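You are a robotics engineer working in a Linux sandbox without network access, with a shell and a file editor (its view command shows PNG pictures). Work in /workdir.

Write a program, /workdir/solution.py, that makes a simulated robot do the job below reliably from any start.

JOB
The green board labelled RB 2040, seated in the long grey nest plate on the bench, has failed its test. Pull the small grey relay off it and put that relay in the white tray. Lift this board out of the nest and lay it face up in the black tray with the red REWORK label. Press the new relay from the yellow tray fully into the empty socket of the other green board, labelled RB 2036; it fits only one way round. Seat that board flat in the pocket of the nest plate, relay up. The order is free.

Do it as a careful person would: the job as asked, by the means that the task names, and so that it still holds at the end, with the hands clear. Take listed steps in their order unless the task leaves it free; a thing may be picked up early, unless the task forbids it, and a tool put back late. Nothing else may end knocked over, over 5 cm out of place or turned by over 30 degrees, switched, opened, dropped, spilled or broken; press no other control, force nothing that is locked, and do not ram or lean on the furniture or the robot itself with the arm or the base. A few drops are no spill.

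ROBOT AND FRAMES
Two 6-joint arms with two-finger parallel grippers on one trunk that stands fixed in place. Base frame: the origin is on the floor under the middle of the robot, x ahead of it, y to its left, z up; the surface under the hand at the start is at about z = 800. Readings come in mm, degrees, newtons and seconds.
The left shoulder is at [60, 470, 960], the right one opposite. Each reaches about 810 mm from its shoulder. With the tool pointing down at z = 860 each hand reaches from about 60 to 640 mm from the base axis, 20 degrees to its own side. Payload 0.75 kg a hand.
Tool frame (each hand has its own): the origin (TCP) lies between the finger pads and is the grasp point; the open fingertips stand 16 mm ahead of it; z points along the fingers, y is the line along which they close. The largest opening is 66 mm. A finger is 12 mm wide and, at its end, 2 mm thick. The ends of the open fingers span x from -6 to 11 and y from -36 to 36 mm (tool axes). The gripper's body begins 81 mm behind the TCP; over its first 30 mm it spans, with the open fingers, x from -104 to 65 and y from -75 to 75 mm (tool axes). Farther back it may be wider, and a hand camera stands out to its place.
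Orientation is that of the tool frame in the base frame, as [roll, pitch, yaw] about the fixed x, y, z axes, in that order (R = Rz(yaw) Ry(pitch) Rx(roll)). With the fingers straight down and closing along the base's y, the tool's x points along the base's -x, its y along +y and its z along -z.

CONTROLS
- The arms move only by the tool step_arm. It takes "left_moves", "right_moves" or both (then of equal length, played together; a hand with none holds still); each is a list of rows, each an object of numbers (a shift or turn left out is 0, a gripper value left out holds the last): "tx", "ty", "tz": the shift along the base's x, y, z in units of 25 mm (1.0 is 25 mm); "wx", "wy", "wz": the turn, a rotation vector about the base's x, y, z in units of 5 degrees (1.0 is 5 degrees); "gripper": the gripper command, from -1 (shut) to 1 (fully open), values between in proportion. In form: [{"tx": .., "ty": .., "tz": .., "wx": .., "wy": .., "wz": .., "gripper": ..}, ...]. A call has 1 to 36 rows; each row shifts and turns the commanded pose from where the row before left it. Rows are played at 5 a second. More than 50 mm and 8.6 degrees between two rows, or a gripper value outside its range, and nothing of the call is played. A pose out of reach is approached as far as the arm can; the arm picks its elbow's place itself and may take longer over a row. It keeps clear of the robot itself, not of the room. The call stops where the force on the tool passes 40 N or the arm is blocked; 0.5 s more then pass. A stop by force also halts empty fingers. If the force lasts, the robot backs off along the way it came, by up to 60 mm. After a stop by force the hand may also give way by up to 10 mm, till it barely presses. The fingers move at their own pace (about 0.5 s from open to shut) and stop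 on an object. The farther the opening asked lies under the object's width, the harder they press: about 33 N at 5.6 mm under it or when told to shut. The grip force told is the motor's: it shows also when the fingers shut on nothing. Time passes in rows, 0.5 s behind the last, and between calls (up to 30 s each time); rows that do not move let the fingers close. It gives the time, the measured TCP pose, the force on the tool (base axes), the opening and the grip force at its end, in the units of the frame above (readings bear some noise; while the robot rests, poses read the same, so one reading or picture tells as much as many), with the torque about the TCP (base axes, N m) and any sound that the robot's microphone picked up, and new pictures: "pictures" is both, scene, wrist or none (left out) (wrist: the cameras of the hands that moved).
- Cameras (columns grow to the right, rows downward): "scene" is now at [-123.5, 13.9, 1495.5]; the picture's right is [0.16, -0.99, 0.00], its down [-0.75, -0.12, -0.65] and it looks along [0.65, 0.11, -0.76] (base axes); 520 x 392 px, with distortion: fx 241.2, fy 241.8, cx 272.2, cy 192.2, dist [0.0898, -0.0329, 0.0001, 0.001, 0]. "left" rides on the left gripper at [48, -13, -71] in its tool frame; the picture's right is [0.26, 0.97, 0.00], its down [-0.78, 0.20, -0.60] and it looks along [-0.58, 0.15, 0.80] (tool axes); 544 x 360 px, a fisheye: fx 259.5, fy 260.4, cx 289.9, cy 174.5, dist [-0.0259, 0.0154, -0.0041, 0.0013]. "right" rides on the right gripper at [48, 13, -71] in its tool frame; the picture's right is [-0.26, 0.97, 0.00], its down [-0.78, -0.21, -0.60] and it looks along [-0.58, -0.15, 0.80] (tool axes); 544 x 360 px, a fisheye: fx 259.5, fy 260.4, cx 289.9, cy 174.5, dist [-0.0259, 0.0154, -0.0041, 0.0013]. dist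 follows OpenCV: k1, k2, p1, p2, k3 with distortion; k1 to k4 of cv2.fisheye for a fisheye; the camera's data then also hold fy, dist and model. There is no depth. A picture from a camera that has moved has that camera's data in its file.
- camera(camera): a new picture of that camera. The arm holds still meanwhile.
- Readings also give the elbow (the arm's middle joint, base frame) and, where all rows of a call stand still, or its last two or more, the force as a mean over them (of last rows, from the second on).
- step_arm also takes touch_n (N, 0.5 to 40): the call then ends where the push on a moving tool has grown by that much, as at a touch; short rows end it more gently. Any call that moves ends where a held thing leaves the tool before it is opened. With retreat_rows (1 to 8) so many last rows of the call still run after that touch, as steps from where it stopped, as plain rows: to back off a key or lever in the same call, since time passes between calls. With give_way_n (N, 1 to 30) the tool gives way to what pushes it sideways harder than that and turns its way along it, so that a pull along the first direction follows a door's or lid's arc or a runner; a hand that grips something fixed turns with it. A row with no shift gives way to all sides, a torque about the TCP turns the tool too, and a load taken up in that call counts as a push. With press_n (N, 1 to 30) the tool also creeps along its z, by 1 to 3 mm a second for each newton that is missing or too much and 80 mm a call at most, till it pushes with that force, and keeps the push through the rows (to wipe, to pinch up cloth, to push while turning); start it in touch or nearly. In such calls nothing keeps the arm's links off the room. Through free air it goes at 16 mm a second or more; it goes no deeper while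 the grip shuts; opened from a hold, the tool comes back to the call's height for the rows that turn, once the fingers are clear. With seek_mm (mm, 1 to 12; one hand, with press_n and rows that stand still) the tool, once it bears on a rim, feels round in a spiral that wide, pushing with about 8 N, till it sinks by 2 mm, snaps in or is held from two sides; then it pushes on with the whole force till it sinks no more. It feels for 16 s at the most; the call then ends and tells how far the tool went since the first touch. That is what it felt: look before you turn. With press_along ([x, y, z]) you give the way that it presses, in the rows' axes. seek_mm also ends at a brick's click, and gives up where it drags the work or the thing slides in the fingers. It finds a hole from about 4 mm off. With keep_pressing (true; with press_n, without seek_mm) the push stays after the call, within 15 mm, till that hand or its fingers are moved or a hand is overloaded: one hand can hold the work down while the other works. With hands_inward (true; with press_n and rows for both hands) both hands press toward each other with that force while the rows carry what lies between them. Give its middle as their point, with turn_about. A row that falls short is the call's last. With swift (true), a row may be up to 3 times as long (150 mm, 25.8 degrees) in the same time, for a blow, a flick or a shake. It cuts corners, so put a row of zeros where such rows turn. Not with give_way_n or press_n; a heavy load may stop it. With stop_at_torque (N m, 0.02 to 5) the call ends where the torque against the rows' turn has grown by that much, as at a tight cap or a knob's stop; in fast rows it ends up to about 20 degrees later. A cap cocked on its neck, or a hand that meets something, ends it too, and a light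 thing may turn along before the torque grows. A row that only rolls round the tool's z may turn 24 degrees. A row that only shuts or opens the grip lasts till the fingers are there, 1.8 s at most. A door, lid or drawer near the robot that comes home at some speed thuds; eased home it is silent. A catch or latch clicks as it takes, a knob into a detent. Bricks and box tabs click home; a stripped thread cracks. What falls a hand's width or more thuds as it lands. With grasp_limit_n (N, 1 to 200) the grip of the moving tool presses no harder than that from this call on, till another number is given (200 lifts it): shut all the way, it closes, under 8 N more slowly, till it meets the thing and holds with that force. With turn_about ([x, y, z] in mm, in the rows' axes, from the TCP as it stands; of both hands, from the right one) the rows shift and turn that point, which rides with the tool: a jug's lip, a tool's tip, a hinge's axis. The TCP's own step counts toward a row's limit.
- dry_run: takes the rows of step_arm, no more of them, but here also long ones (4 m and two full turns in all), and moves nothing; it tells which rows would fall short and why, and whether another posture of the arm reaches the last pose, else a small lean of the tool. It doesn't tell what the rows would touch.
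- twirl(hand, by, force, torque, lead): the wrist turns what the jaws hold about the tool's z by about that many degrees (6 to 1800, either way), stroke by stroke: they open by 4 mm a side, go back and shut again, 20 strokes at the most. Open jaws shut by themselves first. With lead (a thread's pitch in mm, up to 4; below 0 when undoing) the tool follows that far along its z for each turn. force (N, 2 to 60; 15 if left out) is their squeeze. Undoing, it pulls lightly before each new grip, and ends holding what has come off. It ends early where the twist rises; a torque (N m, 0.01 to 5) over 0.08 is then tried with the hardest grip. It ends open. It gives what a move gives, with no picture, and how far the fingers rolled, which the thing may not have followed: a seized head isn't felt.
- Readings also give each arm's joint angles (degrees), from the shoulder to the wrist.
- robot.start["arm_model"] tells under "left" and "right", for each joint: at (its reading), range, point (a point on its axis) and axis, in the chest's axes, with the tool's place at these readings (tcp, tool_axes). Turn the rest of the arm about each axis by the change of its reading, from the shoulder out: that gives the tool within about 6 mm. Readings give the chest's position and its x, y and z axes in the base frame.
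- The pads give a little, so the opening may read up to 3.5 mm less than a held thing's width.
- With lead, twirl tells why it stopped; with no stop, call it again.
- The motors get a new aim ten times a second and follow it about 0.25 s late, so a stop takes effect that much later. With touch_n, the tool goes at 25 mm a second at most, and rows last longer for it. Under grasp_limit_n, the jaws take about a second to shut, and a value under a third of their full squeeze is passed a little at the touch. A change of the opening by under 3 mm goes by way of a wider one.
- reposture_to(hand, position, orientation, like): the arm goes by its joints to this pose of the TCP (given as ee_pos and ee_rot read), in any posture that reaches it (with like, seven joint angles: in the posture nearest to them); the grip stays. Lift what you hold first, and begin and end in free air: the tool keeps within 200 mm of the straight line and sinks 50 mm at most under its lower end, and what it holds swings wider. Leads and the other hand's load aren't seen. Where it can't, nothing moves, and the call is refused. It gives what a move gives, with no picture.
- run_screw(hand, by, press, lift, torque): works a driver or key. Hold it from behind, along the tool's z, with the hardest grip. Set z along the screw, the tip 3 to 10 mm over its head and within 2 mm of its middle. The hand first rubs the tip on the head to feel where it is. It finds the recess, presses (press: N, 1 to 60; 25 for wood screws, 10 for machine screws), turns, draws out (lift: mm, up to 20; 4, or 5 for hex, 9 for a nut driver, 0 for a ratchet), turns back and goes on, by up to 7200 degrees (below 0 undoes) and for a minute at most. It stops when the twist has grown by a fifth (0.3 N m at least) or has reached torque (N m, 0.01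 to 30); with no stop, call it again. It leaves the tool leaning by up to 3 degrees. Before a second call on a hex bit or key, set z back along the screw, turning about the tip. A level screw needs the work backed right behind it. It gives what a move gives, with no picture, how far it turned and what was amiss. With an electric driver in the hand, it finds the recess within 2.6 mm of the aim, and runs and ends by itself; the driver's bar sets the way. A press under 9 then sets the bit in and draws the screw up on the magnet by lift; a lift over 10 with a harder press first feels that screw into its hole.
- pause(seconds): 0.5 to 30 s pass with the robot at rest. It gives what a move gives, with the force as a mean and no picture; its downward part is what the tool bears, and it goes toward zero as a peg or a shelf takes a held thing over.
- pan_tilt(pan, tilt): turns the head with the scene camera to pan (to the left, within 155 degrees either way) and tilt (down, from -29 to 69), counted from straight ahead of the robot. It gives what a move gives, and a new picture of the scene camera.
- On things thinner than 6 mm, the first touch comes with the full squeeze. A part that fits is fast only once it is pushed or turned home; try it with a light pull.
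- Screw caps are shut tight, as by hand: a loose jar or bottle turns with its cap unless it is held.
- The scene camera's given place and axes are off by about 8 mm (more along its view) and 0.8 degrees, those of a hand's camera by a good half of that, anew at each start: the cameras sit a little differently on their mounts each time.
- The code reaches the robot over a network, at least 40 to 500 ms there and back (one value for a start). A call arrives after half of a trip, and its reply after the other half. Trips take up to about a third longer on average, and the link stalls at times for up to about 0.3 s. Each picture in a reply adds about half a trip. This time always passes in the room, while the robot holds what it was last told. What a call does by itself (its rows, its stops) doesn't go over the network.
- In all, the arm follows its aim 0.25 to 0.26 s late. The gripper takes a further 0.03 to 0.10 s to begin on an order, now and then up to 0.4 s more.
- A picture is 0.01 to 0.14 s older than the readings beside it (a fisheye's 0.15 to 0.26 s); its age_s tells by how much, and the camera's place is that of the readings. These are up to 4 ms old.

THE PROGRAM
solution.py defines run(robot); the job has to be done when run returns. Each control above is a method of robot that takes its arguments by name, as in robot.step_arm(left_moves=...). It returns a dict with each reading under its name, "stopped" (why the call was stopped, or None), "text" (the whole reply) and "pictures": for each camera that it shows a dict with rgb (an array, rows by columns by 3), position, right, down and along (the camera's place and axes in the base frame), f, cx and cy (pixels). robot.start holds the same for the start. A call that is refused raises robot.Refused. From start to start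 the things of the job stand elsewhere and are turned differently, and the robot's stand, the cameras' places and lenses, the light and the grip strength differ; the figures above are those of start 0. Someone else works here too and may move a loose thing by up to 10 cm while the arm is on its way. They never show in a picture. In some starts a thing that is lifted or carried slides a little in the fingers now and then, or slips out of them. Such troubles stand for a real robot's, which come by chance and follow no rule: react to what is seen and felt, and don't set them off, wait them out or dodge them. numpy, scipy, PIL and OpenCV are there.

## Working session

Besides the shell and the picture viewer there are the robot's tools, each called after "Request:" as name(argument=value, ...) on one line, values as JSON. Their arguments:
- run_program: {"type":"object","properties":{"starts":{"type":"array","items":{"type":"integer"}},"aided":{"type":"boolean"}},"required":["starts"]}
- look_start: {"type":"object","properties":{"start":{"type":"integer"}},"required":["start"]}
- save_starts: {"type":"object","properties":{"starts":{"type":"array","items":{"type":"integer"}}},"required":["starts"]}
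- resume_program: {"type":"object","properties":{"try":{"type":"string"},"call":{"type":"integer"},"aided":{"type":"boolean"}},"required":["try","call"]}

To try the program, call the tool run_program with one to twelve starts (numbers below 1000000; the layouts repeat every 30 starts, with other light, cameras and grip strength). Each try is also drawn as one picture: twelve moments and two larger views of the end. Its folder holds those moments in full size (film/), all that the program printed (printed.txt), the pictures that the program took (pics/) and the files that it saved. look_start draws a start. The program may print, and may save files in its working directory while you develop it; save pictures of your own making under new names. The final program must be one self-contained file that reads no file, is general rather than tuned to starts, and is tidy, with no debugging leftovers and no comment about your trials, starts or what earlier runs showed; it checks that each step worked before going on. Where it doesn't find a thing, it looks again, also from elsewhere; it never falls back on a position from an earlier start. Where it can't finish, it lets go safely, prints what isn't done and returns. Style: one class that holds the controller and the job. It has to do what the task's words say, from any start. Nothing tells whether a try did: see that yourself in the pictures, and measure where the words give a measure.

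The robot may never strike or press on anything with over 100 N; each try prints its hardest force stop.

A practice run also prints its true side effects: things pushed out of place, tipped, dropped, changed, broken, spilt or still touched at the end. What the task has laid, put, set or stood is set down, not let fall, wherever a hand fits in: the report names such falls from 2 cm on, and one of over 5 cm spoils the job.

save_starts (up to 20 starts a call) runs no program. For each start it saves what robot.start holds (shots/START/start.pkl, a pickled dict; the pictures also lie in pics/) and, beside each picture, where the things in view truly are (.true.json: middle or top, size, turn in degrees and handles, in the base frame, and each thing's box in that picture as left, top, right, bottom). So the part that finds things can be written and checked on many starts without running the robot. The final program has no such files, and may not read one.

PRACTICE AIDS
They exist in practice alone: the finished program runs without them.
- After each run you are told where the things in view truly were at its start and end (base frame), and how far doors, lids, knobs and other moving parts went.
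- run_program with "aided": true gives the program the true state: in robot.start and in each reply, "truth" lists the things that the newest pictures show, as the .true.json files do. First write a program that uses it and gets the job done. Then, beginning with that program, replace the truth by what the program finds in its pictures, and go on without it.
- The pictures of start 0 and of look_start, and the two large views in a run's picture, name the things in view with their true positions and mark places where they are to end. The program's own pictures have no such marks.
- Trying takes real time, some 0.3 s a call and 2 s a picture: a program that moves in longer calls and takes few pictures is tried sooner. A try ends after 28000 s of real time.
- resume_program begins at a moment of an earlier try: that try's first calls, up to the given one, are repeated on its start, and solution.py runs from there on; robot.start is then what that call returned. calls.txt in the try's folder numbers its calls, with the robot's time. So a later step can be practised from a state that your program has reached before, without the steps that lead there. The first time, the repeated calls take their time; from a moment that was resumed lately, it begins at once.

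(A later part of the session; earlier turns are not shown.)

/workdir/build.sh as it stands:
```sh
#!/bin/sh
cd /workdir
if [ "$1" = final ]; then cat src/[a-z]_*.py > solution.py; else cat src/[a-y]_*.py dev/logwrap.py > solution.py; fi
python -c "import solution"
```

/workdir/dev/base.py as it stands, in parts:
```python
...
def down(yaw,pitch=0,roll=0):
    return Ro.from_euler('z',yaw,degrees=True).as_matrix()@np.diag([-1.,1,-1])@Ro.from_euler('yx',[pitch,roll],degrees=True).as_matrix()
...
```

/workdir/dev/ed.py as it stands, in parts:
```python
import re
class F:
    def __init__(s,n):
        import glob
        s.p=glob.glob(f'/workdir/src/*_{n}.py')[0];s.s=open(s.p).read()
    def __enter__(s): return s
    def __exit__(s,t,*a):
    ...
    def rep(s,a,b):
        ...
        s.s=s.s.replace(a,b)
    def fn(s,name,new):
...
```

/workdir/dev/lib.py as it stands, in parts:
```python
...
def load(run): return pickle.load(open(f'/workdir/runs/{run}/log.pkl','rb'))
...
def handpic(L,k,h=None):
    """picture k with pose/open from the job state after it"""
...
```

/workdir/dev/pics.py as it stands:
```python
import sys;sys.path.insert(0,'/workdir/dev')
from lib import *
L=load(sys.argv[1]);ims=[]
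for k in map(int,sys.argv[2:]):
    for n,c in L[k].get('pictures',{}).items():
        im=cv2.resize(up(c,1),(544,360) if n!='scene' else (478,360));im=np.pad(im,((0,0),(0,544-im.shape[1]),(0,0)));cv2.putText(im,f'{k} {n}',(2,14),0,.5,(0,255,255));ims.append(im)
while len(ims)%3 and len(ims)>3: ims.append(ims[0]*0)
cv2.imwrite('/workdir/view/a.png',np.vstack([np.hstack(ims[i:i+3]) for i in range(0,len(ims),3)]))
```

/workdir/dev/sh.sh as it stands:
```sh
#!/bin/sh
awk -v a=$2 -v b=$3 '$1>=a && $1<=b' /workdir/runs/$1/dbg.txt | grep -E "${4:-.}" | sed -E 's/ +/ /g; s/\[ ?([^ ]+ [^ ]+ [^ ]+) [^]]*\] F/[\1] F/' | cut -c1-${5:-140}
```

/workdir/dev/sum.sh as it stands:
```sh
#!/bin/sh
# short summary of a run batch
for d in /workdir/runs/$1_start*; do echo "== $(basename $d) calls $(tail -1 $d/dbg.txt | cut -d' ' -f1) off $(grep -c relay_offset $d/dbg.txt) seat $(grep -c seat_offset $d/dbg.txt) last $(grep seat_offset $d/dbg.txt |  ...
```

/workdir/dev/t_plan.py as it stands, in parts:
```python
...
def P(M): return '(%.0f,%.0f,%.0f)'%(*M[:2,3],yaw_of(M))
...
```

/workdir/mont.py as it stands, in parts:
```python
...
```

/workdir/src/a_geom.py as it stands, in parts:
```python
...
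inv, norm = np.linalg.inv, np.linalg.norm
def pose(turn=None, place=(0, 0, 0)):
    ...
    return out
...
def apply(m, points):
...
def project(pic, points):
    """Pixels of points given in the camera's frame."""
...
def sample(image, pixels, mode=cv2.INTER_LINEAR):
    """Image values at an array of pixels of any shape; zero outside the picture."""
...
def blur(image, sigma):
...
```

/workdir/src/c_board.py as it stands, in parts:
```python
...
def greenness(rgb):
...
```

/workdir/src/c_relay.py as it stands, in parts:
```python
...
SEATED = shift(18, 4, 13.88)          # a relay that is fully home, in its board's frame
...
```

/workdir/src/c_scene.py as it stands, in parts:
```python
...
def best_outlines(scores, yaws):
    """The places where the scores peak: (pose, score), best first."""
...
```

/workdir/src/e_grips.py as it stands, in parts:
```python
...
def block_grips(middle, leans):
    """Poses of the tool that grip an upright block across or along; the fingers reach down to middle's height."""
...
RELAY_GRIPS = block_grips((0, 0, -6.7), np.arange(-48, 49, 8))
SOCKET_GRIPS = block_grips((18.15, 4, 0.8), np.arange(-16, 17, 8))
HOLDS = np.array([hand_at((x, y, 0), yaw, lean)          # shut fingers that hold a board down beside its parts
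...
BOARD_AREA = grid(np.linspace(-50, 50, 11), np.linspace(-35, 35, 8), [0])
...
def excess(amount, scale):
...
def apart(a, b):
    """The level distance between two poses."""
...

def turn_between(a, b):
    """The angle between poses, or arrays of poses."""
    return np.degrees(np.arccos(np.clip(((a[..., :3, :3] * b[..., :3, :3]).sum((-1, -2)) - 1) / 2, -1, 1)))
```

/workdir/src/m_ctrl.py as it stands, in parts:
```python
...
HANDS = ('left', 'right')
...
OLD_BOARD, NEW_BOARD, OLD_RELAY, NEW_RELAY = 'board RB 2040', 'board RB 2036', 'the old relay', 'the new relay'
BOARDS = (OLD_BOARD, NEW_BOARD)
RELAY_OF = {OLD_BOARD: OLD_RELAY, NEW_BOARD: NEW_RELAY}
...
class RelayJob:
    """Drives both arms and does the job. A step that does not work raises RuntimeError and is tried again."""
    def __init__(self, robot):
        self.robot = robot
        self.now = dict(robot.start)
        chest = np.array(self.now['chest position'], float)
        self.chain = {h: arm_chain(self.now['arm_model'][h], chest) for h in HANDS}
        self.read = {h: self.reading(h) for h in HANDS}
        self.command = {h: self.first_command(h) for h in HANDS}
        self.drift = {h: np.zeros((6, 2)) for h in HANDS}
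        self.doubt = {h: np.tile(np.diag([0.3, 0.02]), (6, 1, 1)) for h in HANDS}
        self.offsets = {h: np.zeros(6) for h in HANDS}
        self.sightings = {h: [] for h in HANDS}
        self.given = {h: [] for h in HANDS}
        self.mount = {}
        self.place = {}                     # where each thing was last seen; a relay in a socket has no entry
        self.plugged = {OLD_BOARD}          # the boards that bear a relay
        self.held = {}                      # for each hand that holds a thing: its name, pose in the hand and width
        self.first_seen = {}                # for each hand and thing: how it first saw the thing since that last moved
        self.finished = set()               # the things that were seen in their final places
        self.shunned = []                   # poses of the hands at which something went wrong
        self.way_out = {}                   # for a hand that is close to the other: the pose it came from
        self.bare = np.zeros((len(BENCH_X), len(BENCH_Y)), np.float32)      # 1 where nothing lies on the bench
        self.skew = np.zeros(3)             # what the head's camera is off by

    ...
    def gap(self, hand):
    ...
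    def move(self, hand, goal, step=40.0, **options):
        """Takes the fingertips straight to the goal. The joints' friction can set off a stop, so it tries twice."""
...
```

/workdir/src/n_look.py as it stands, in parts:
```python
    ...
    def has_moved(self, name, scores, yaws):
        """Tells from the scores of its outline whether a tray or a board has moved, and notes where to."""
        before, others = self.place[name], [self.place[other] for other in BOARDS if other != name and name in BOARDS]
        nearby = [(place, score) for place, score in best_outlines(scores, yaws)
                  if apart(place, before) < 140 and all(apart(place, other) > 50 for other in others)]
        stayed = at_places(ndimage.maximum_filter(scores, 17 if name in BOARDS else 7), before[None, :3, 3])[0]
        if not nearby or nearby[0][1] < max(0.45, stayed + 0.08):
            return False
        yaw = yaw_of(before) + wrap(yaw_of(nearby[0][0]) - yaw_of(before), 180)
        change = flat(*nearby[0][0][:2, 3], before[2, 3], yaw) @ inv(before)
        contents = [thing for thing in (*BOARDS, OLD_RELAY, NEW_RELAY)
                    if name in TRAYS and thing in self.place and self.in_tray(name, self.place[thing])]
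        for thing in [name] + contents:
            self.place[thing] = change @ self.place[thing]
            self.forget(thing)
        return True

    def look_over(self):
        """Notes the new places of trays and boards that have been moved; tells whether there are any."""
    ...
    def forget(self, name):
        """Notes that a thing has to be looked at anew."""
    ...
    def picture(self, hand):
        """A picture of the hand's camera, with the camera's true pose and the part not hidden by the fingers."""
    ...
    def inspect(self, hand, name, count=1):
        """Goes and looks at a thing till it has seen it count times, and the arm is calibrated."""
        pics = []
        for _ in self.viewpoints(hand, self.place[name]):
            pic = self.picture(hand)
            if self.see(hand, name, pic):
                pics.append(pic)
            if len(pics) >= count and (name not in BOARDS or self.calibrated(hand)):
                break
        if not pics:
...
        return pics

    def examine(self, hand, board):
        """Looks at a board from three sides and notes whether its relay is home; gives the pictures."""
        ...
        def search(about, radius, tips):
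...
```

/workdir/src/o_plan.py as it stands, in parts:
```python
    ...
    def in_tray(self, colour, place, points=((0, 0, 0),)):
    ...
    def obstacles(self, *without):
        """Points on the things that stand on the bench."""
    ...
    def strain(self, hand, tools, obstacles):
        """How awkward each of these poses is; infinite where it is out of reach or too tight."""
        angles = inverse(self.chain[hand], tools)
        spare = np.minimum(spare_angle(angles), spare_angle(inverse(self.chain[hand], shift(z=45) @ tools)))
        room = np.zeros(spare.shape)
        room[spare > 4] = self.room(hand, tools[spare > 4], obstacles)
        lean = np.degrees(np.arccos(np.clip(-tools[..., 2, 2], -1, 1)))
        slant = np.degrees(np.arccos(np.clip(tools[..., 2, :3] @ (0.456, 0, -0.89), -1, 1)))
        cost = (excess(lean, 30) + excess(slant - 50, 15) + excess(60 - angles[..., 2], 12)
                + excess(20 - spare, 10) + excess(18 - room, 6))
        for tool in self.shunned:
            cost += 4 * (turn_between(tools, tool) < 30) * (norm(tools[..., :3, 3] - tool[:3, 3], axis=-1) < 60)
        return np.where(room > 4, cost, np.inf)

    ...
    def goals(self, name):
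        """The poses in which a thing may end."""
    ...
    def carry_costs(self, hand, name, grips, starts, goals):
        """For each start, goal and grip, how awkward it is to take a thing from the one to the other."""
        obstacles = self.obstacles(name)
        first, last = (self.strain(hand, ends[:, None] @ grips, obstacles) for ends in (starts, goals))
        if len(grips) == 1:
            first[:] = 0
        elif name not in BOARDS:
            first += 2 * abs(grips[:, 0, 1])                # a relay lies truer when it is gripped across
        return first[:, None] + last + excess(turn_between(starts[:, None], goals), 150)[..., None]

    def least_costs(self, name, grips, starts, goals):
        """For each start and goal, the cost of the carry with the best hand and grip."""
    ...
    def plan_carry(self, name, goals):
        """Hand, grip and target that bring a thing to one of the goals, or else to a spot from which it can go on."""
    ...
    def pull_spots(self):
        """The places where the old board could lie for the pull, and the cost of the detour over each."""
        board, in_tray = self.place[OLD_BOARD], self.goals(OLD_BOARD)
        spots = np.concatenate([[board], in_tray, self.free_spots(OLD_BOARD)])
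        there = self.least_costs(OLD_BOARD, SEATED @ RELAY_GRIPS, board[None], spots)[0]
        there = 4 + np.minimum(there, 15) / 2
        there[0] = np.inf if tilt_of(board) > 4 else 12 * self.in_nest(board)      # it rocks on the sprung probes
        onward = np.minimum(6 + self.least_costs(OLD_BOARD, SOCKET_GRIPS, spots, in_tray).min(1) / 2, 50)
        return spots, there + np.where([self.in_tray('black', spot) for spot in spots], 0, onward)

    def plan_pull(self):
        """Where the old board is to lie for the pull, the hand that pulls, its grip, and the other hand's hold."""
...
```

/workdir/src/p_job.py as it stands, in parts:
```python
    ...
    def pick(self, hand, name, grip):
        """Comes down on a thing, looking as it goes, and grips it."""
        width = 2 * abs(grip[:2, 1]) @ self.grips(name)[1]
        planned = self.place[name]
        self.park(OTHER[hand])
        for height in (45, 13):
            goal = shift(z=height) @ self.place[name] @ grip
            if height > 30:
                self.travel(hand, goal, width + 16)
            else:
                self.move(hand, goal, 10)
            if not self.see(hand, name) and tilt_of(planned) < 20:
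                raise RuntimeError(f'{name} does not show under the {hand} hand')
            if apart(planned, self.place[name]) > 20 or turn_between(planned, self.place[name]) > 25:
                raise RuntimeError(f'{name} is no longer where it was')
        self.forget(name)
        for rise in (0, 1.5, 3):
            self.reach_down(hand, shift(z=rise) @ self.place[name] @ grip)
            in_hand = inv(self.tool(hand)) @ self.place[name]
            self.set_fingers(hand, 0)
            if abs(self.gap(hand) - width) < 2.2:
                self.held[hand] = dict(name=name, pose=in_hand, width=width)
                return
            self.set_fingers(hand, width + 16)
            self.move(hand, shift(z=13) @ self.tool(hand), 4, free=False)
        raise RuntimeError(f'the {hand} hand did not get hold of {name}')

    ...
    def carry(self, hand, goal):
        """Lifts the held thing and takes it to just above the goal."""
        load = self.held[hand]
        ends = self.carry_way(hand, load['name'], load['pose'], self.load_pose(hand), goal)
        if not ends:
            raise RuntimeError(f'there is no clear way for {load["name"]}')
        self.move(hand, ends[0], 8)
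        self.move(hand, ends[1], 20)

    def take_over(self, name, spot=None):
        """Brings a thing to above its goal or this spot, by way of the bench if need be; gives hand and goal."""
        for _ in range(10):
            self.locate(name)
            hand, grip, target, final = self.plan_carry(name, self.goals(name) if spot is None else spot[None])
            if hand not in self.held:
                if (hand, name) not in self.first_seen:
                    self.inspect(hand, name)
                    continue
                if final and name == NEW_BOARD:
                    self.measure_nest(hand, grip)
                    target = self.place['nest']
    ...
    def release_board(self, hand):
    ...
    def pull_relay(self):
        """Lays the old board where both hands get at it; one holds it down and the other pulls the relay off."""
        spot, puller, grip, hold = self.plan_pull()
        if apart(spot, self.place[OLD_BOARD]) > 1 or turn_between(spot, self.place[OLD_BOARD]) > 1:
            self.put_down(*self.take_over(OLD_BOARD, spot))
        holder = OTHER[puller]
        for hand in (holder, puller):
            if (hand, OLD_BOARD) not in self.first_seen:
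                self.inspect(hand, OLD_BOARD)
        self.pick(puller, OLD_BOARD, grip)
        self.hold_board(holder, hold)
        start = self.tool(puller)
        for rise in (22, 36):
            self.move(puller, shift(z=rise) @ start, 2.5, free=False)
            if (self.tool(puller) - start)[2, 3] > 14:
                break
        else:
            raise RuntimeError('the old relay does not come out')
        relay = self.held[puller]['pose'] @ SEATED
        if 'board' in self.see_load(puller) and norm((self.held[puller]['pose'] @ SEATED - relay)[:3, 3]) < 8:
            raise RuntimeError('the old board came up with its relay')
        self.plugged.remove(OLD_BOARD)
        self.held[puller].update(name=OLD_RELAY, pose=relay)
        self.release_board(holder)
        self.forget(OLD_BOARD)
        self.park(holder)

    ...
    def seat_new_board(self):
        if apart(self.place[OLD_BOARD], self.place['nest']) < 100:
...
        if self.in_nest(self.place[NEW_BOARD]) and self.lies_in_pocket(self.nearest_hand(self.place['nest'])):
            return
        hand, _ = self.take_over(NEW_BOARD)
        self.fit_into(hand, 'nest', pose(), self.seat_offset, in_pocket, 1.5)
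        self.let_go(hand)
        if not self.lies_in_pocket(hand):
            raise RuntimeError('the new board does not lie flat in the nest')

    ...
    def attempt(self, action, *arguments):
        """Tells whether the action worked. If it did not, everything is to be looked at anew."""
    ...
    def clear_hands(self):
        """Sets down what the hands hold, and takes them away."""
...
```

```bash
cd /workdir && dev/sum.sh 026 170 12; dev/sh.sh 026_start28 0 400 'plan_|TROUBLE|TRUE [ON]B|survey' 150 | head -70; cat dev/t_fuzz.py
```

```text
== 026_start23 calls 187 off 4 seat 7 last  (-1.1,1.3,-0.1 y0.1 t0.6) 
== 026_start25 calls 187 off 4 seat 6 last  (0.4,0.6,-0.2 y0.6 t0.3) 
139 STOP stopped in row 11 (left hand): the held thing left the tool; the commanded pose is now the measured one ['take_over', 'carry', 'move', 'follow', 'send']
139 TROUBLE move board RB 2036 slipped out of the left hand
== 026_start28 calls 449 off 4 seat 26 last  (11.0,-3.0,8.4 y1.3 t4.5) 
45 TROUBLE remove_old_relay board RB 2040 is not to be seen near [340. 200.]
62 TROUBLE locate board RB 2040 is not to be seen near [340. 200.]
79 TROUBLE locate board RB 2040 is not to be seen near [340. 200.]
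96 TROUBLE locate board RB 2040 is not to be seen near [340. 200.]
113 TROUBLE locate board RB 2040 is not to be seen near [340. 200.]
130 TROUBLE locate board RB 2040 is not to be seen near [340. 200.]
147 TROUBLE locate board RB 2040 is not to be seen near [340. 200.]
164 TROUBLE locate board RB 2040 is not to be seen near [340. 200.]
181 TROUBLE locate board RB 2040 is not to be seen near [340. 200.]
198 TROUBLE locate board RB 2040 is not to be seen near [340. 200.]
320 TROUBLE seat_new_board board RB 2036 does not go in
387 TROUBLE seat_new_board board RB 2036 does not go in
0 TRUE OB 550 -75 816 90 0
0 TRUE NB 321 98 806 -18 0
11 survey -> 
13 plan_pull -> (340.0,200.0,801.6 y-90.0 t0.0) left H(18.0,4.0,9.2 y180 p24 r0) H(41.0,-16.0,0.0 y-40 p42 r0) 
13 plan_carry OB .. -> right H(18.0,4.0,10.8 y-90 p-48 r0) (340.0,200.0,801.6 y180.0 t0.0) False 
45 TROUBLE remove_old_relay board RB 2040 is not to be seen near [340. 200.]
62 TROUBLE locate board RB 2040 is not to be seen near [340. 200.]
79 TROUBLE locate board RB 2040 is not to be seen near [340. 200.]
96 TROUBLE locate board RB 2040 is not to be seen near [340. 200.]
113 TROUBLE locate board RB 2040 is not to be seen near [340. 200.]
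130 TROUBLE locate board RB 2040 is not to be seen near [340. 200.]
147 TROUBLE locate board RB 2040 is not to be seen near [340. 200.]
164 TROUBLE locate board RB 2040 is not to be seen near [340. 200.]
181 TROUBLE locate board RB 2040 is not to be seen near [340. 200.]
198 TROUBLE locate board RB 2040 is not to be seen near [340. 200.]
209 plan_carry the new relay .. -> left H(0.0,0.0,-5.4 y0 p16 r0) (333.6,99.6,810.6 y-17.9 t0.0) True 
214 plan_carry the new relay .. -> left H(0.0,0.0,-6.0 y180 p-8 r0) (333.6,99.6,810.6 y-17.9 t0.0) True 
232 TRUE NB 322 98 813 -17 1
234 TRUE NB 322 98 806 -16 0
236 TRUE NB 324 104 806 -16 0
246 plan_carry NB .. -> left H(18.0,4.0,7.2 y90 p0 r0) (360.0,40.0,801.6 y0.0 t0.0) False 
253 TRUE NB 323 106 849 -16 0
254 TRUE NB 363 50 852 1 0
257 TRUE NB 362 50 809 1 0
258 TRUE NB 364 47 806 0 0
263 plan_carry NB .. -> right H(18.0,4.0,9.8 y0 p-32 r0) (543.8,-71.6,811.1 y89.9 t0.0) True 
267 plan_carry NB .. -> right H(18.0,4.0,10.3 y0 p-40 r0) (543.8,-71.6,811.1 y89.9 t0.0) True 
281 TRUE NB 363 46 850 1 1
282 TRUE NB 519 -56 862 76 1
283 TRUE NB 551 -74 863 91 1
285 TRUE NB 551 -74 861 91 1
286 TRUE NB 550 -74 829 90 1
289 TRUE NB 553 -72 825 90 4
291 TRUE OB 550 -76 817 90 2
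291 TRUE NB 549 -75 827 90 0
292 TRUE OB 550 -76 816 90 0
292 TRUE NB 551 -74 825 90 4
294 TRUE NB 548 -75 828 90 1
295 TRUE NB 549 -74 825 90 4
297 TRUE NB 550 -75 830 90 5
298 TRUE NB 551 -73 825 90 4
300 TRUE NB 548 -79 826 91 5
301 TRUE NB 550 -76 825 90 4
303 TRUE NB 547 -78 828 90 5
304 TRUE NB 549 -75 825 90 4
306 TRUE NB 550 -78 827 90 5
307 TRUE NB 552 -75 825 90 4
309 TRUE NB 547 -76 827 90 5
310 TRUE NB 550 -73 825 90 4
312 TRUE NB 549 -79 826 90 5
313 TRUE NB 552 -76 825 90 4
315 TRUE NB 550 -76 828 90 5
316 TRUE NB 552 -74 825 90 4
318 TRUE NB 547 -79 828 90 5
319 TRUE NB 548 -77 825 90 4
320 TROUBLE seat_new_board board RB 2036 does not go in
321 TRUE NB 549 -76 838 90 4
322 TRUE NB 547 -201 837 91 5
324 TRUE NB 547 -202 823 91 5
325 TRUE NB 549 -200 812 91 3
327 TRUE NB 550 -200 809 91 0
338 plan_carry NB .. -> right H(18.0,4.0,9.8 y90 p32 r-0) (543.4,-73.3,810.5 y89.9 t0.0) True 
349 TRUE NB 549 -201 834 91 0
350 TRUE NB 551 -76 836 89 0
353 TRUE NB 548 -73 832 90 0
355 TRUE OB 551 -76 817 89 2
355 TRUE NB 548 -75 827 90 0
356 TRUE OB 551 -75 816 90 0
356 TRUE NB 552 -71 826 91 2
358 TRUE NB 548 -75 828 90 0
from lib import *
from t_plan import R,P
o=pickle.load(open('../shots/0/start.pkl','rb'));r=R();r.start=o
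HALF={'white':(70,60),'black':(130,70),'yellow':(70,60),NEW_BOARD:(50,35)}
def inside(M,half,pts,m=0): return (abs(apply(inv(M),pts)[...,:2])<np.add(half,m)).all(-1)
def free(pl):
    sh={k:(pl[k],HALF[k]) for k in HALF};sh['plate']=(pl['nest']@shift(*PLATE_MIDDLE),PLATE_HALF)
    for a,(M,h) in sh.items():
        pts=apply(M,frame_points(h,[0]))
        if pts[:,0].min()<205: return False
        if any(inside(*sh[b],pts,-1 if 'plate' in (a,b) else 3).any() for b in sh if b!=a): return False
    return True
def layout(rng,move):
    while 1:
        x,y=rng.choice([500,500,500,rng.uniform(450,560)]),rng.uniform(-200,200);U=rng.uniform
        pl={'nest':flat(x,y,811.6,90),'white':flat(x-U(175,220),y+U(-10,60),800,U(0,360)),'black':flat(x-U(170,220),y-U(220,295),800,U(84,96)) if U()<.5 else flat(x-170,y-220,800,90),
            'yellow':flat(x-70,y+280,800,90),NEW_BOARD:flat(x-U(178,265),y+U(135,265),801.6,U(0,360))}
        if not free(pl): continue
        if move:
            for _ in range(50):
                k=list(HALF)[rng.integers(4)];a=U(0,7);d=U(25,100);q=dict(pl);q[k]=shift(d*np.cos(a),d*np.sin(a))@pl[k]
                if free(q): pl=q;break
        pl[OLD_BOARD]=pl['nest'];pl[NEW_RELAY]=pl['yellow']@flat(-25,-15,16,0);return pl
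def take(j,name,goals,log):
    for _ in range(4):
        h,g,t,f=j.plan_carry(name,goals);log.append(h[0]);j.place[name]=t;j.held={}
        if f: return
    raise Trouble('loops')
def make(seed):
    rng=np.random.default_rng(seed);j=RelayJob(r);j.place=layout(rng,seed%2)
    G=grid(BENCH_X,BENCH_Y,[800]).reshape(len(BENCH_X),len(BENCH_Y),3);b=G[...,0]>200
    for k in HALF: b&=~inside(j.place[k],HALF[k],G,4)
    j.bare=b.astype(np.float32);return j
for seed in eval(sys.argv[1]) if __name__=='__main__' else []:
    j=make(seed);t0=time.time();log=[];desc=' '.join(k[-5:]+P(v) for k,v in j.place.items() if k not in(OLD_BOARD,NEW_RELAY))
    tools=dict(PARKED);j.tool=lambda h:tools[h]
    try:
        log.append('pull');sp,p,g,ho=j.plan_pull()
        if apart(sp,j.place[OLD_BOARD])>1: take(j,OLD_BOARD,sp[None],log)
        else: log.append('INNEST')
        tools[p]=sp@g;pass
        j.plugged=set();tools[p]=shift(z=20)@sp@g;j.held={p:dict(name=OLD_RELAY,pose=inv(g)@SEATED)}
        log.append('or');take(j,OLD_RELAY,j.goals(OLD_RELAY),log);tools=dict(PARKED)
        if not j.in_tray('black',sp): log.append('ob');take(j,OLD_BOARD,j.goals(OLD_BOARD),log)
        log.append('nr');take(j,NEW_RELAY,j.goals(NEW_RELAY),log);j.plugged={NEW_BOARD}
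        log.append('nb');take(j,NEW_BOARD,j.goals(NEW_BOARD),log)
        print(seed,'ok',*log,'%.0fs'%(time.time()-t0),flush=True)
    except Exception as e: print(seed,'FAIL',*log,repr(e),desc,flush=True)
```

```bash
cd /workdir && dev/sh.sh 026_start28 11 31 . 170; cat runs/025_start28/calls.txt | head -5; python - <<'EOF'
import pickle
L=pickle.load(open('/workdir/runs/026_start28/log.pkl','rb'))
for k in range(17,24): print(k,L[k]['fn'],L[k].get('right_finger_gap'),[ (x,L[k][x]) for x in L[k] if 'hear' in x], L[k]['stack'][-5:])
EOF
```

```text
11 see right OB -> True (543.8,-71.6,811.1 y89.9 t0.0)
11 locate OB -> 
11 survey -> 
12 travel right H(250.0,-450.0,1000.0 y0 p0 r0) -> [2.4 -0.2 4.3] F [ 2 -1 -2]
13 look_over -> False 
13 locate OB -> 
13 plan_pull -> (340.0,200.0,801.6 y-90.0 t0.0) left H(18.0,4.0,9.2 y180 p24 r0) H(41.0,-16.0,0.0 y-40 p42 r0) 
13 locate OB -> 
13 plan_carry OB .. -> right H(18.0,4.0,10.8 y-90 p-48 r0) (340.0,200.0,801.6 y180.0 t0.0) False 
14 travel right H(539.8,-53.6,866.9 y-0 p-48 r0) 44.00 -> [-1.9 1.5 -2.5] F [-1 -1 0]
15 see right OB -> True (542.8,-72.3,810.3 y89.8 t0.0)
16 move right H(538.9,-54.3,834.1 y-0 p-48 r0) 10 -> [-2.2 0.1 -1.9] F [-3 -3 -2]
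17 see right OB -> True (541.7,-72.3,810.7 y90.2 t0.0)
18 move right H(537.7,-54.3,821.5 y0 p-48 r0) 3 -> [0.1 -0.5 -1.] F [ 4 4 -2]
19 pick right OB H(18.0,4.0,10.8 y-90 p-48 r0) -> 29.00
20 TRUE relay 546 -58 858 90 0
20 NOTE heard pop
20 move right H(537.6,-54.9,862.8 y0 p-48 r-0) 8 -> [-0.3 0.2 -3.1] F [ 1 0 -4]
21 TRUE relay 335 185 858 178 4
22 TRUE relay 328 195 862 -179 4
22 move right H(322.5,196.1,862.8 y90 p-48 r-0) 20 -> [-2.6 1.9 2.2] F [-11 -19 -1]
23 look_over -> False 
24 see_load right -> (336.9,202.9,855.8 y-179.0 t0.5) H(17.5,3.9,9.8 y-90 p-48 r-0) 26.80
25 TRUE relay 331 192 817 180 4
25 move right H(322.5,196.1,821.4 y90 p-48 r-0) 8 -> [-0.2 -1. -1.7] F [1 2 1]
26 TRUE relay 331 193 807 180 4
26 move right H(322.5,196.1,807.4 y90 p-48 r-0) 3 -> [0.1 0.2 2.3] F [-1 -1 2]
28 TRUE relay 331 193 806 180 0
29 move right H(322.4,196.1,829.8 y90 p-49 r0) 5 -> [-0.3 -0.1 -0.4] F [ 4 9 -4]
30 move right H(322.1,196.0,859.4 y90 p-49 r0) 15 -> [0.9 0.4 0.9] F [ 4 8 -3]
30 let_go right -> 
31 see right OB -> False (340.1,200.3,799.9 y180.0 t0.0)
1 5.6 s step_arm
2 10.0 s step_arm
3 10.1 s camera
4 13.7 s step_arm
5 13.7 s camera
17 camera None [] ['pull_relay', 'take_over', 'pick', 'see', 'picture']
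18 step_arm 43.9 [] ['pick', 'reach_down', 'move', 'follow', 'send']
19 step_arm 29.0 [] ['pull_relay', 'take_over', 'pick', 'set_fingers', 'send']
20 step_arm 27.3 [('heard', 'pop')] ['take_over', 'carry', 'move', 'follow', 'send']
21 step_arm 26.8 [] ['take_over', 'carry', 'move', 'follow', 'send']
22 step_arm 26.8 [] ['take_over', 'carry', 'move', 'follow', 'send']
23 camera None [] ['remove_old_relay', 'pull_relay', 'take_over', 'look_over', 'head_picture']
```

```bash
cd /workdir && grep -h ' pick ' runs/0{19,20,21,22,23,24,26}_start*/dbg.txt | sed -E 's/^[0-9]+ pick (left|right) (OB|NB|the new relay|the old relay) H\([^ ]*,([-0-9.]+) y([-0-9]+) p([-0-9]+).*-> +([0-9.]+)/\2|\3|\4|\5|\6/' | python -c "
import sys,collections
D=collections.defaultdict(list)
for l in sys.stdin:
    p=l.strip().split('|')
    if len(p)<5: continue
    n,z,y,pi,g=p; D[n,'sock' if n in('OB','NB') and float(z)<5 else 'rel','along' if abs(int(y))==90 else 'across'].append((int(pi),float(g)))
for k,v in D.items(): print(k,' '.join('%d:%.1f'%x for x in sorted(v)))
"; cd dev && python pics.py 026_start28 17 24
```

```text
('OB', 'rel', 'across') -40:11.1 -40:11.2 -40:11.7 -32:11.2 -32:11.3 -32:11.4 -32:11.4 -32:11.4 -32:11.5 -32:11.5 -32:11.5 -32:11.6 -32:11.6 -32:11.6 -32:11.7 -32:11.7 -32:11.7 -32:11.8 -24:11.4 -24:11.5 -16:11.6 -16:11.7 -8:11.3 -8:11.5 -8:11.6 -8:11.9 8:11.1 16:11.5 16:11.5 16:11.8 16:11.9 24:11.3 24:11.5 24:11.5 24:11.9 32:11.3 32:11.3 32:11.4 32:11.5 32:11.6 32:11.7 32:11.7 32:11.8 32:11.8 40:11.4 40:11.6 40:11.6 40:11.7 40:11.7 40:11.7 40:11.8 40:11.9 40:12.0 48:11.5 48:11.7
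('the new relay', 'rel', 'across') -16:11.5 -8:11.9 8:11.7 16:11.3 16:11.3 16:11.3 16:11.3 16:11.3 16:11.4 16:11.4 16:11.5 16:11.5 16:11.5 16:11.5 16:11.5 16:11.5 16:11.5 16:11.6 16:11.6 16:11.6 16:11.6 16:11.6 16:11.6 16:11.6 16:11.6 16:11.6 16:11.6 16:11.6 16:11.6 16:11.6 16:11.7 16:11.7 16:11.7 16:11.7 16:11.7 16:11.8 16:11.8 16:11.8 16:11.8 16:11.8 16:11.8 16:11.9 16:12.1
('NB', 'rel', 'along') -40:27.1 -16:26.7 -16:26.9 -8:26.8 -8:27.0 0:26.9 0:26.9 0:27.1 8:26.7 8:26.7 8:26.9 8:26.9 8:26.9 8:27.0 8:27.1 8:27.5 16:26.6 24:27.2 32:27.0 32:27.0 32:27.0 32:27.1 32:27.3 40:27.2
('NB', 'rel', 'across') -40:11.9 -32:11.4 -32:11.8 -24:11.4 -24:11.5 -24:11.5 -24:11.5 -24:11.6 -24:11.7 -16:11.8 0:11.1 0:11.1 0:11.2 0:11.3 0:11.3 0:11.5 0:11.8 0:11.8 0:11.8 8:11.4 16:11.3 16:11.5 32:11.3 32:11.8 32:11.8 32:11.9
('OB', 'rel', 'along') -48:27.2 -48:29.0 -40:26.9 -40:27.0 -40:27.0 -40:27.1 -32:26.8 -32:26.8 -32:26.8 -32:26.9 -32:26.9 -32:27.4 -24:26.8 -24:26.9 -24:26.9 -24:27.0 -16:27.5 8:26.8 8:26.9 8:27.1
('OB', 'sock', 'along') -16:31.5 8:31.3 8:32.0 16:31.2 16:31.3 16:31.7 16:31.8 16:31.8 16:32.0
('OB', 'sock', 'across') 0:16.1 0:16.2 16:16.0 16:16.2
('the old relay', 'rel', 'across') -8:11.9 0:11.1 8:11.4 24:11.5
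('the new relay', 'rel', 'along') 32:26.9 32:27.1
```

View /workdir/view/a.png

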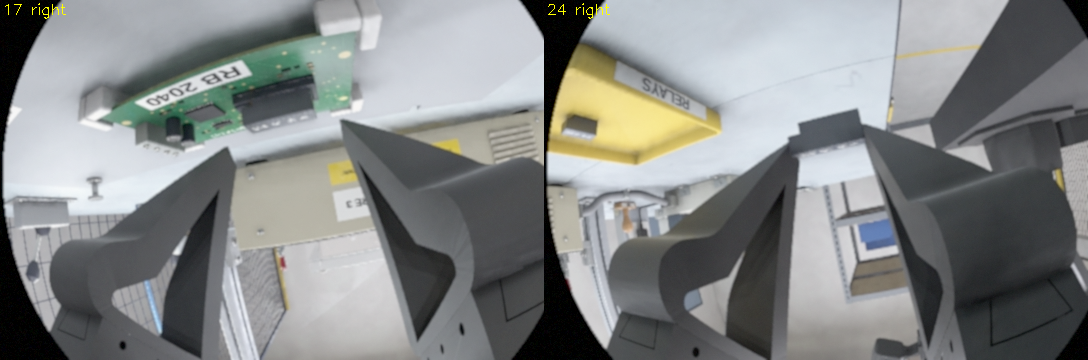

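```bash
cd /workdir && python - <<'EOF'
import pickle
L=pickle.load(open('/workdir/runs/026_start28/log.pkl','rb'))
for k in (16,18,19,20): 
    o=L[k];print(k,o['t'],o['right_ee_pos'],o['right_ee_rot'],o['right_wrist_force'],o['right_wrist_torque'],o['right_finger_gap'],o['right_gripper_force'],[(t['name'][:7],t['centre'],t['yaw'],t['tilt']) for t in o.get('truth') or [] if t['name'] in('relay board','plug-in relay') and t['centre'][1]<0])
import glob,re
for d in sorted(glob.glob('runs/02[0-6]_start*')):
    try: s=open(d+'/dbg.txt').read()
    except: continue
    m=re.search(r'(\d+) pick (\w+) OB (H\(.*?\)) -> +([\d.]+)',s)
    if not re.search(r'y-?90 ',m[3]): continue
    L=pickle.load(open(d+'/log.pkl','rb'));k=int(m[1]);h=m[2]
    print(d[5:],h,m[3],m[4],L[k][h+'_gripper_force'],[round(a-b) for a,b in zip(L[k][h+'_wrist_force'],L[k-1][h+'_wrist_force'])],[round(a-b,1) for a,b in zip(L[k][h+'_ee_pos'],L[k-1][h+'_ee_pos'])])
EOF
```

```text
16 53.2 [528.2, -46.7, 848.6] [179.1, 48.3, -178.7] [-2.9, -2.9, -1.8] [0.1, -0.08, 0.16] 43.9 0.1 [('relay b', [550.0, -75.0, 816.0], 90.0, 0), ('plug-in', [546.0, -57.0, 820.0], 90.0, 0)]
18 56.5 [528.7, -47.7, 835.3] [178.8, 48.4, -178.8] [3.7, 3.8, -1.6] [0.03, 0.07, -0.07] 43.9 0.1 [('relay b', [550.0, -75.0, 816.0], 90.0, 0), ('plug-in', [546.0, -57.0, 820.0], 90.0, 0)]
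19 62.4 [528.5, -47.8, 835.4] [178.9, 48.4, -178.7] [1.6, 2.9, -0.8] [-0.01, 0.09, 0.03] 29.0 21.8 [('relay b', [550.0, -75.0, 816.0], 90.0, 0), ('plug-in', [546.0, -57.0, 820.0], 90.0, 0)]
20 65.4 [528.7, -47.7, 875.1] [179.2, 48.4, -178.3] [0.7, 0.1, -4.0] [0.15, -0.03, 0.16] 27.3 22.2 [('relay b', [550.0, -76.0, 816.0], 90.0, 0), ('plug-in', [546.0, -58.0, 858.0], 90.0, 0)]
020_start15 right H(18.0,4.0,9.2 y-90 p-24 r0) 26.90 29.8 [-1, 0, 0] [0.0, -0.1, -0.1]
020_start19 right H(18.0,4.0,9.2 y-90 p-24 r0) 26.90 32.9 [1, 0, -1] [0.1, 0.2, 0.1]
021_start32 left H(18.0,4.0,7.9 y90 p8 r0) 27.10 23.1 [-9, 4, -3] [-0.5, -0.5, -0.1]
021_start35 left H(18.0,4.0,10.3 y-90 p-40 r0) 27.10 23.0 [6, -10, 1] [0.3, 0.1, 0.2]
022_start38 right H(18.0,4.0,9.2 y-90 p-24 r0) 27.00 30.0 [-2, -2, 0] [0.1, -0.1, 0.0]
024_start62 left H(18.0,4.0,7.9 y90 p8 r0) 26.80 21.8 [3, -2, 2] [0.7, -0.2, 0.2]
026_start23 left H(18.0,4.0,9.8 y-90 p-32 r0) 26.80 21.2 [16, -24, 2] [0.2, -0.7, 0.4]
026_start28 right H(18.0,4.0,10.8 y-90 p-48 r0) 29.00 21.8 [-2, -1, 1] [-0.2, -0.1, 0.1]
```

```bash
cd /workdir && grep -n "TRUE white" -B9 -A2 runs/026_start23/dbg.txt | tail -14 | cut -c1-170; dev/sh.sh 026_start23 0 200 'plan_' 170
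```

```text
4-0    TRUE NB 280 181 806 -64 0
--
96-67 move left H(335.3,-129.0,854.2 y-60 p-32 r0) 8 ->  [-0.5 -0.4 -0.2 -0.   0.1  0.1] F [ 2 -5 -3]
97-68    TRUE relay 339 3 856 -1 1
98-68 move left H(336.3,0.4,854.3 y-90 p-32 r-0) 20 ->  [-1.4 -1.9  2.4 -0.4  0.3 -0.8] F [ 3 -7 -2]
99-69 look_over  -> False 
100-70 see_load left ->  (334.9,-1.8,861.7 y-1.0 t3.0) H(0.1,0.1,-4.8 y-90 p-29 r-0) 27.40
101-71    TRUE relay 342 7 820 1 2
102-71 move left H(337.0,0.6,821.2 y-90 p-29 r-0) 8 ->  [ 0.8  2.  -0.4  0.1  0.1  0.1] F [ 4 -3 -1]
103-72    TRUE relay 341 6 810 1 2
104-72 move left H(337.0,0.6,807.2 y-90 p-29 r-0) 3 ->  [-0.3  0.5  3.7 -0.3 -0.1  0.4] F [-6  9  1]
105:74    TRUE white 324 16 89 0
106-74    TRUE relay 343 6 810 0 0
107-75 move left H(336.1,0.7,830.7 y-89 p-29 r-0) 5 ->  [-0.5  0.6 -0.3  0.1 -0.  -0.2] F [-2  3 -3]
13 plan_pull -> (320.0,-140.0,801.6 y30.0 t0.0) left H(18.0,4.0,9.8 y-90 p-32 r0) H(-12.0,-16.0,0.0 y-100 p42 r0) 
13 plan_carry OB .. -> left H(18.0,4.0,9.8 y-90 p-32 r0) (320.0,-140.0,801.6 y30.0 t0.0) True 
21 plan_carry OB .. -> left H(18.0,4.0,9.8 y-90 p-32 r0) (320.0,-140.0,801.6 y30.0 t0.0) True 
66 plan_carry the old relay .. -> left H(-0.6,-0.1,-4.7 y-90 p-32 r-0) (336.9,0.5,816.0 y-0.0 t0.0) True 
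85 plan_carry OB .. -> right H(18.1,4.0,0.8 y0 p0 r0) (391.9,-332.0,805.6 y-9.0 t0.0) True 
117 plan_carry the new relay .. -> left H(0.0,0.0,-5.4 y0 p16 r0) (287.4,161.4,815.4 y-63.7 t0.0) True 
151 plan_carry NB .. -> left H(18.0,4.0,9.8 y90 p32 r-0) (508.3,20.5,813.0 y90.1 t0.0) True 
```

```bash
cd /workdir && cat > /tmp/e5.py <<'EOF'
import sys; sys.path.insert(0,'dev')
from ed import F
with F('board') as f:
    f.rep('''    green = (greenness(blur(rgb, 1.5)) > 0.07).astype(np.uint8)
    green = cv2.dilate(cv2.morphologyEx(green, cv2.MORPH_CLOSE, np.ones((31, 31))), np.ones((9, 9)))
''','''    green = cv2.dilate(cv2.morphologyEx(green_mask(pic), cv2.MORPH_CLOSE, np.ones((31, 31))), np.ones((9, 9)))
''')
    f.fn('greenness','''
def green_mask(pic):
    red, green, blue = np.moveaxis(blur(pic['rgb'].astype(np.float32), 1.5), -1, 0)
    return (green - np.maximum(red, 0.92 * blue) > 0.07 * (green + 25)).astype(np.uint8)


def lacks_green(pic, seen):
    """Whether the picture shows hardly any green where a board at this pose in the camera's frame would be."""
    pixels = project(pic, apply(seen, 0.9 * BOARD_AREA))
    shown = sample(pic['open'], pixels)
    return sample(green_mask(pic), pixels) @ shown < 0.15 * shown.sum()
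''')
EOF
python /tmp/e5.py && cd dev && cat > t_green.py <<'EOF'
from lib import *
R=[]
for run in sorted(os.listdir('/workdir/runs')):
    if run[:3] not in sys.argv[1:]:continue
    L=load(run)
    for k,o in enumerate(L):
        if o['fn']=='camera' and 'see_load' in o['stack']:
            c=handpic(L,k);st=pickle.loads(o['state']);h=c['hand'];ld=st['held'][h]
            if ld['name'] not in BOARDS or o['stack'][-3]=='pull_relay': continue
            seen=inv(st['mount'][h])@ld['pose'];px=project(c,apply(seen,.9*BOARD_AREA));sh=sample(c['open'],px)
            R.append((round(float(sample(green_mask(c),px)@sh/sh.sum()),2),int(sh.sum()),run,k))
R.sort();print(len(R),R[:14],R[len(R)//2],min(r[1] for r in R))
EOF
python t_green.py 020 022 023 024 026
```

```text
160 [(0.0, 66, '026_start28', 390), (0.0, 82, '026_start28', 24), (0.35, 85, '026_start28', 317), (0.35, 85, '026_start28', 323), (0.36, 85, '026_start28', 299), (0.37, 62, '023_start71', 197), (0.37, 62, '023_start71', 200), (0.38, 85, '026_start28', 314), (0.38, 85, '026_start28', 320), (0.39, 62, '023_start71', 195), (0.39, 85, '026_start28', 302), (0.39, 85, '026_start28', 305), (0.39, 85, '026_start28', 308), (0.39, 85, '026_start28', 311)] (0.67, 63, '020_start14', 24) 39
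```

```bash
cd /workdir && cat > /tmp/e6.py <<'EOF'
import sys; sys.path.insert(0,'dev')
from ed import F
with F('ctrl') as f:
    f.rep('''        self.shunned = []  ''','''        self.missing = set()                # the things that were not where a hand last looked for them
        self.shunned = []  ''')
with F('look') as f:
    f.rep('''        nearby = [(place, score) for place, score in best_outlines(scores, yaws)
                  if apart(place, before) < 140 and''','''        radius = np.inf if name in self.missing else 140
        nearby = [(place, score) for place, score in best_outlines(scores, yaws)
                  if apart(place, before) < radius and''')
    f.rep('''        if not pics:
            raise RuntimeError(f'{name} is not to be seen near {np.round(self.place[name][:2, 3])}')
''','''        if not pics:
            self.missing.add(name)
            raise RuntimeError(f'{name} is not to be seen near {np.round(self.place[name][:2, 3])}')
        self.missing.discard(name)
''')
with F('grips') as f:
    f.rep("block_grips((18.15, 4, 0.8), np.arange(-16, 17, 8))","block_grips((18.15, 4, 0.8), np.arange(-40, 41, 8))")
    f.rep('''def turn_between(a, b):''','''def lean_of(tools):
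    """How far the fingers are from pointing straight down."""
    return np.degrees(np.arccos(np.clip(-tools[..., 2, 2], -1, 1)))


def turn_between(a, b):''')
with F('plan') as f:
    f.rep('''        lean = np.degrees(np.arccos(np.clip(-tools[..., 2, 2], -1, 1)))
''','')
    f.rep("excess(lean, 30)","excess(lean_of(tools), 30)")
    f.rep('''        elif name not in BOARDS:
''','''        elif grips is SOCKET_GRIPS:
            first += excess(lean_of(grips) - 16, 6)         # leaning fingers get little hold on the low socket
        elif name not in BOARDS:
''')
    f.rep('''        onward = np.minimum(6 + self.least_costs(OLD_BOARD, SOCKET_GRIPS, spots, in_tray).min(1) / 2, 50)
''','''        lift = [self.strain(hand, spots[:, None] @ SOCKET_GRIPS, self.obstacles(OLD_BOARD)) for hand in HANDS]
        onward = 6 + self.least_costs(OLD_BOARD, SOCKET_GRIPS, spots, in_tray).min(1) / 2
        onward = np.minimum(onward, 40 + np.min(lift, axis=(0, 2), initial=30))
''')
with F('job') as f:
    f.rep("if abs(self.gap(hand) - width) < 2.2:","if -2.2 < self.gap(hand) - width < 0.6:")
    f.rep('''        self.move(hand, ends[1], 20)
''','''        self.move(hand, ends[1], 20)
        if load['name'] in self.plugged and lacks_green(self.picture(hand), inv(self.mount[hand]) @ load['pose']):
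            self.note_unplugged(hand, load['pose'] @ SEATED)
            raise RuntimeError(f'{load["name"]} has come off its board')

    def note_unplugged(self, hand, relay):
        """Notes that a hand that gripped a board by its relay now holds only the relay, at this pose."""
        board = self.held[hand]['name']
        self.plugged.remove(board)
        self.held[hand].update(name=RELAY_OF[board], pose=relay)
        self.forget(board)
        self.forget(RELAY_OF[board])
''')
    f.rep('''        self.plugged.remove(OLD_BOARD)
        self.held[puller].update(name=OLD_RELAY, pose=relay)
        self.release_board(holder)
        self.forget(OLD_BOARD)
''','''        self.note_unplugged(puller, relay)
        self.release_board(holder)
''')
    f.rep('''        if apart(self.place[OLD_BOARD], self.place['nest']) < 100:
            raise RuntimeError('the old board is still in the nest')
''','''        if OLD_BOARD in self.missing or apart(self.place[OLD_BOARD], self.place['nest']) < 100:
            raise RuntimeError('the old board is not known to be out of the nest')
''')
    f.fn('work','''
    def next_step(self, tries):
        """The thing to deal with next. When one board's work is stuck, the other's goes on and may clear the way."""
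        waiting = [[name for name in (RELAY_OF[board], board) if name not in self.finished and tries[name] < 8]
                   for board in BOARDS]
        return min((names[0] for names in waiting if names), key=lambda name: tries[name] // 2, default=None)

    def work(self):
        steps = {OLD_RELAY: (self.remove_old_relay, 'putting the old relay in the white tray'),
                 OLD_BOARD: (self.rework_old_board, 'laying board RB 2040 in the black tray'),
                 NEW_RELAY: (self.fit_new_relay, 'pressing the new relay into board RB 2036'),
                 NEW_BOARD: (self.seat_new_board, 'seating board RB 2036 in the nest')}
        tries = dict.fromkeys(steps, 0)
        for _ in range(3):
            self.clear_hands()
            surveyed = self.attempt(self.survey)
            if surveyed:
                break
        while surveyed:
            self.clear_hands()
            self.attempt(self.look_over)
            name = self.next_step(tries)
            if name is None:
                break
            tries[name] += 1
            if self.attempt(steps[name][0]):
                self.finished.add(name)
        self.clear_hands()
        for name, (_, what) in steps.items():
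            print('Done:' if name in self.finished else 'Not done:', what)
''')
EOF
python /tmp/e6.py && ./build.sh && cd dev && cat > t_state.py <<'EOF'
from lib import *
from t_plan import R,P
from t_fuzz import take
def job(run,k):
    L=load(run);r=R();r.start=L[0];j=RelayJob(r);j.__dict__.update(pickle.loads(L[k]['state']))
    kk=max(i for i in range(k+1) if L[i]['fn']=='camera' and 'scene' in L[i]['pictures'])
    j.now=[o for o in L[:k] if 'left_ee_pos' in o][-1];r.camera=lambda camera:L[kk];j.look_over();return j
if __name__=='__main__':
  for run in sys.argv[1:]:
    k=int(re.search(r'(\d+) plan_pull',open(f'../runs/{run}/dbg.txt').read())[1])
    j=job(run,k);t0=time.time();sp,p,g,ho=j.plan_pull();print(run,P(sp),p,P(g),'%.0fs'%(time.time()-t0))
    for _ in range(3):
        if apart(sp,j.place[OLD_BOARD])<1 and turn_between(sp,j.place[OLD_BOARD])<1: break
        h,gg,t,f=j.plan_carry(OLD_BOARD,sp[None]);print('  there',h,P(gg),P(t));j.place[OLD_BOARD]=t
    j.plugged=set()
    for _ in range(3):
        if j.in_tray('black',j.place[OLD_BOARD]): break
        h,gg,t,f=j.plan_carry(OLD_BOARD,j.goals(OLD_BOARD));print('  onward',h,P(gg),P(t));j.place[OLD_BOARD]=t
EOF
python t_state.py 026_start28 026_start23 020_start18 019_start10
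```

```text
026_start28 (544,-72,90) right (7,4,-0) 3s
  onward right (18,14,-90) (348,-278,93)
026_start23 (320,-140,30) left (18,10,90) 4s
  there left (18,10,90) (320,-140,30)
  onward right (22,4,180) (392,-332,-9)
020_start18 (324,-67,90) left (18,12,90) 3s
  there left (26,4,180) (324,-67,90)
019_start10 (345,-85,90) right (12,4,180) 3s
  there left (28,4,180) (345,-85,90)
```

```bash
cd /workdir && cat dev/resume.py; cp -r src old/src_027
```

```text
"""python resume.py RUN CALL bodyfile : solution.py that restores the job state before call CALL+1 and runs body(j,r)"""
import sys,pickle,base64,zlib,subprocess
run,k,body=sys.argv[1],int(sys.argv[2]),open(sys.argv[3]).read()
subprocess.run('/workdir/build.sh',check=True)
L=pickle.load(open(f'/workdir/runs/{run}/log.pkl','rb'))
blob=base64.b64encode(zlib.compress(pickle.dumps((L[k+1]['state'],{a:b for a,b in [p for p in L[:k+1] if 'left_ee_pos' in p][-1].items() if a not in('pictures','state','truth')},L[0]['arm_model'])))).decode()
open('/workdir/solution.py','a').write(f'''
def run(robot):
    import base64,zlib
    st,now,model=pickle.loads(zlib.decompress(base64.b64decode({blob!r})))
    r=Logged(robot);r.start=dict(now,arm_model=model);j=RelayJob(r);r.job=j;j.__dict__.update(pickle.loads(st));r.log[0].update(r.start)
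    traces(j,r)
    try: body(j,r)
    except Exception: r.say(traceback.format_exc());raise
    finally: r.save()
'''+body)
```

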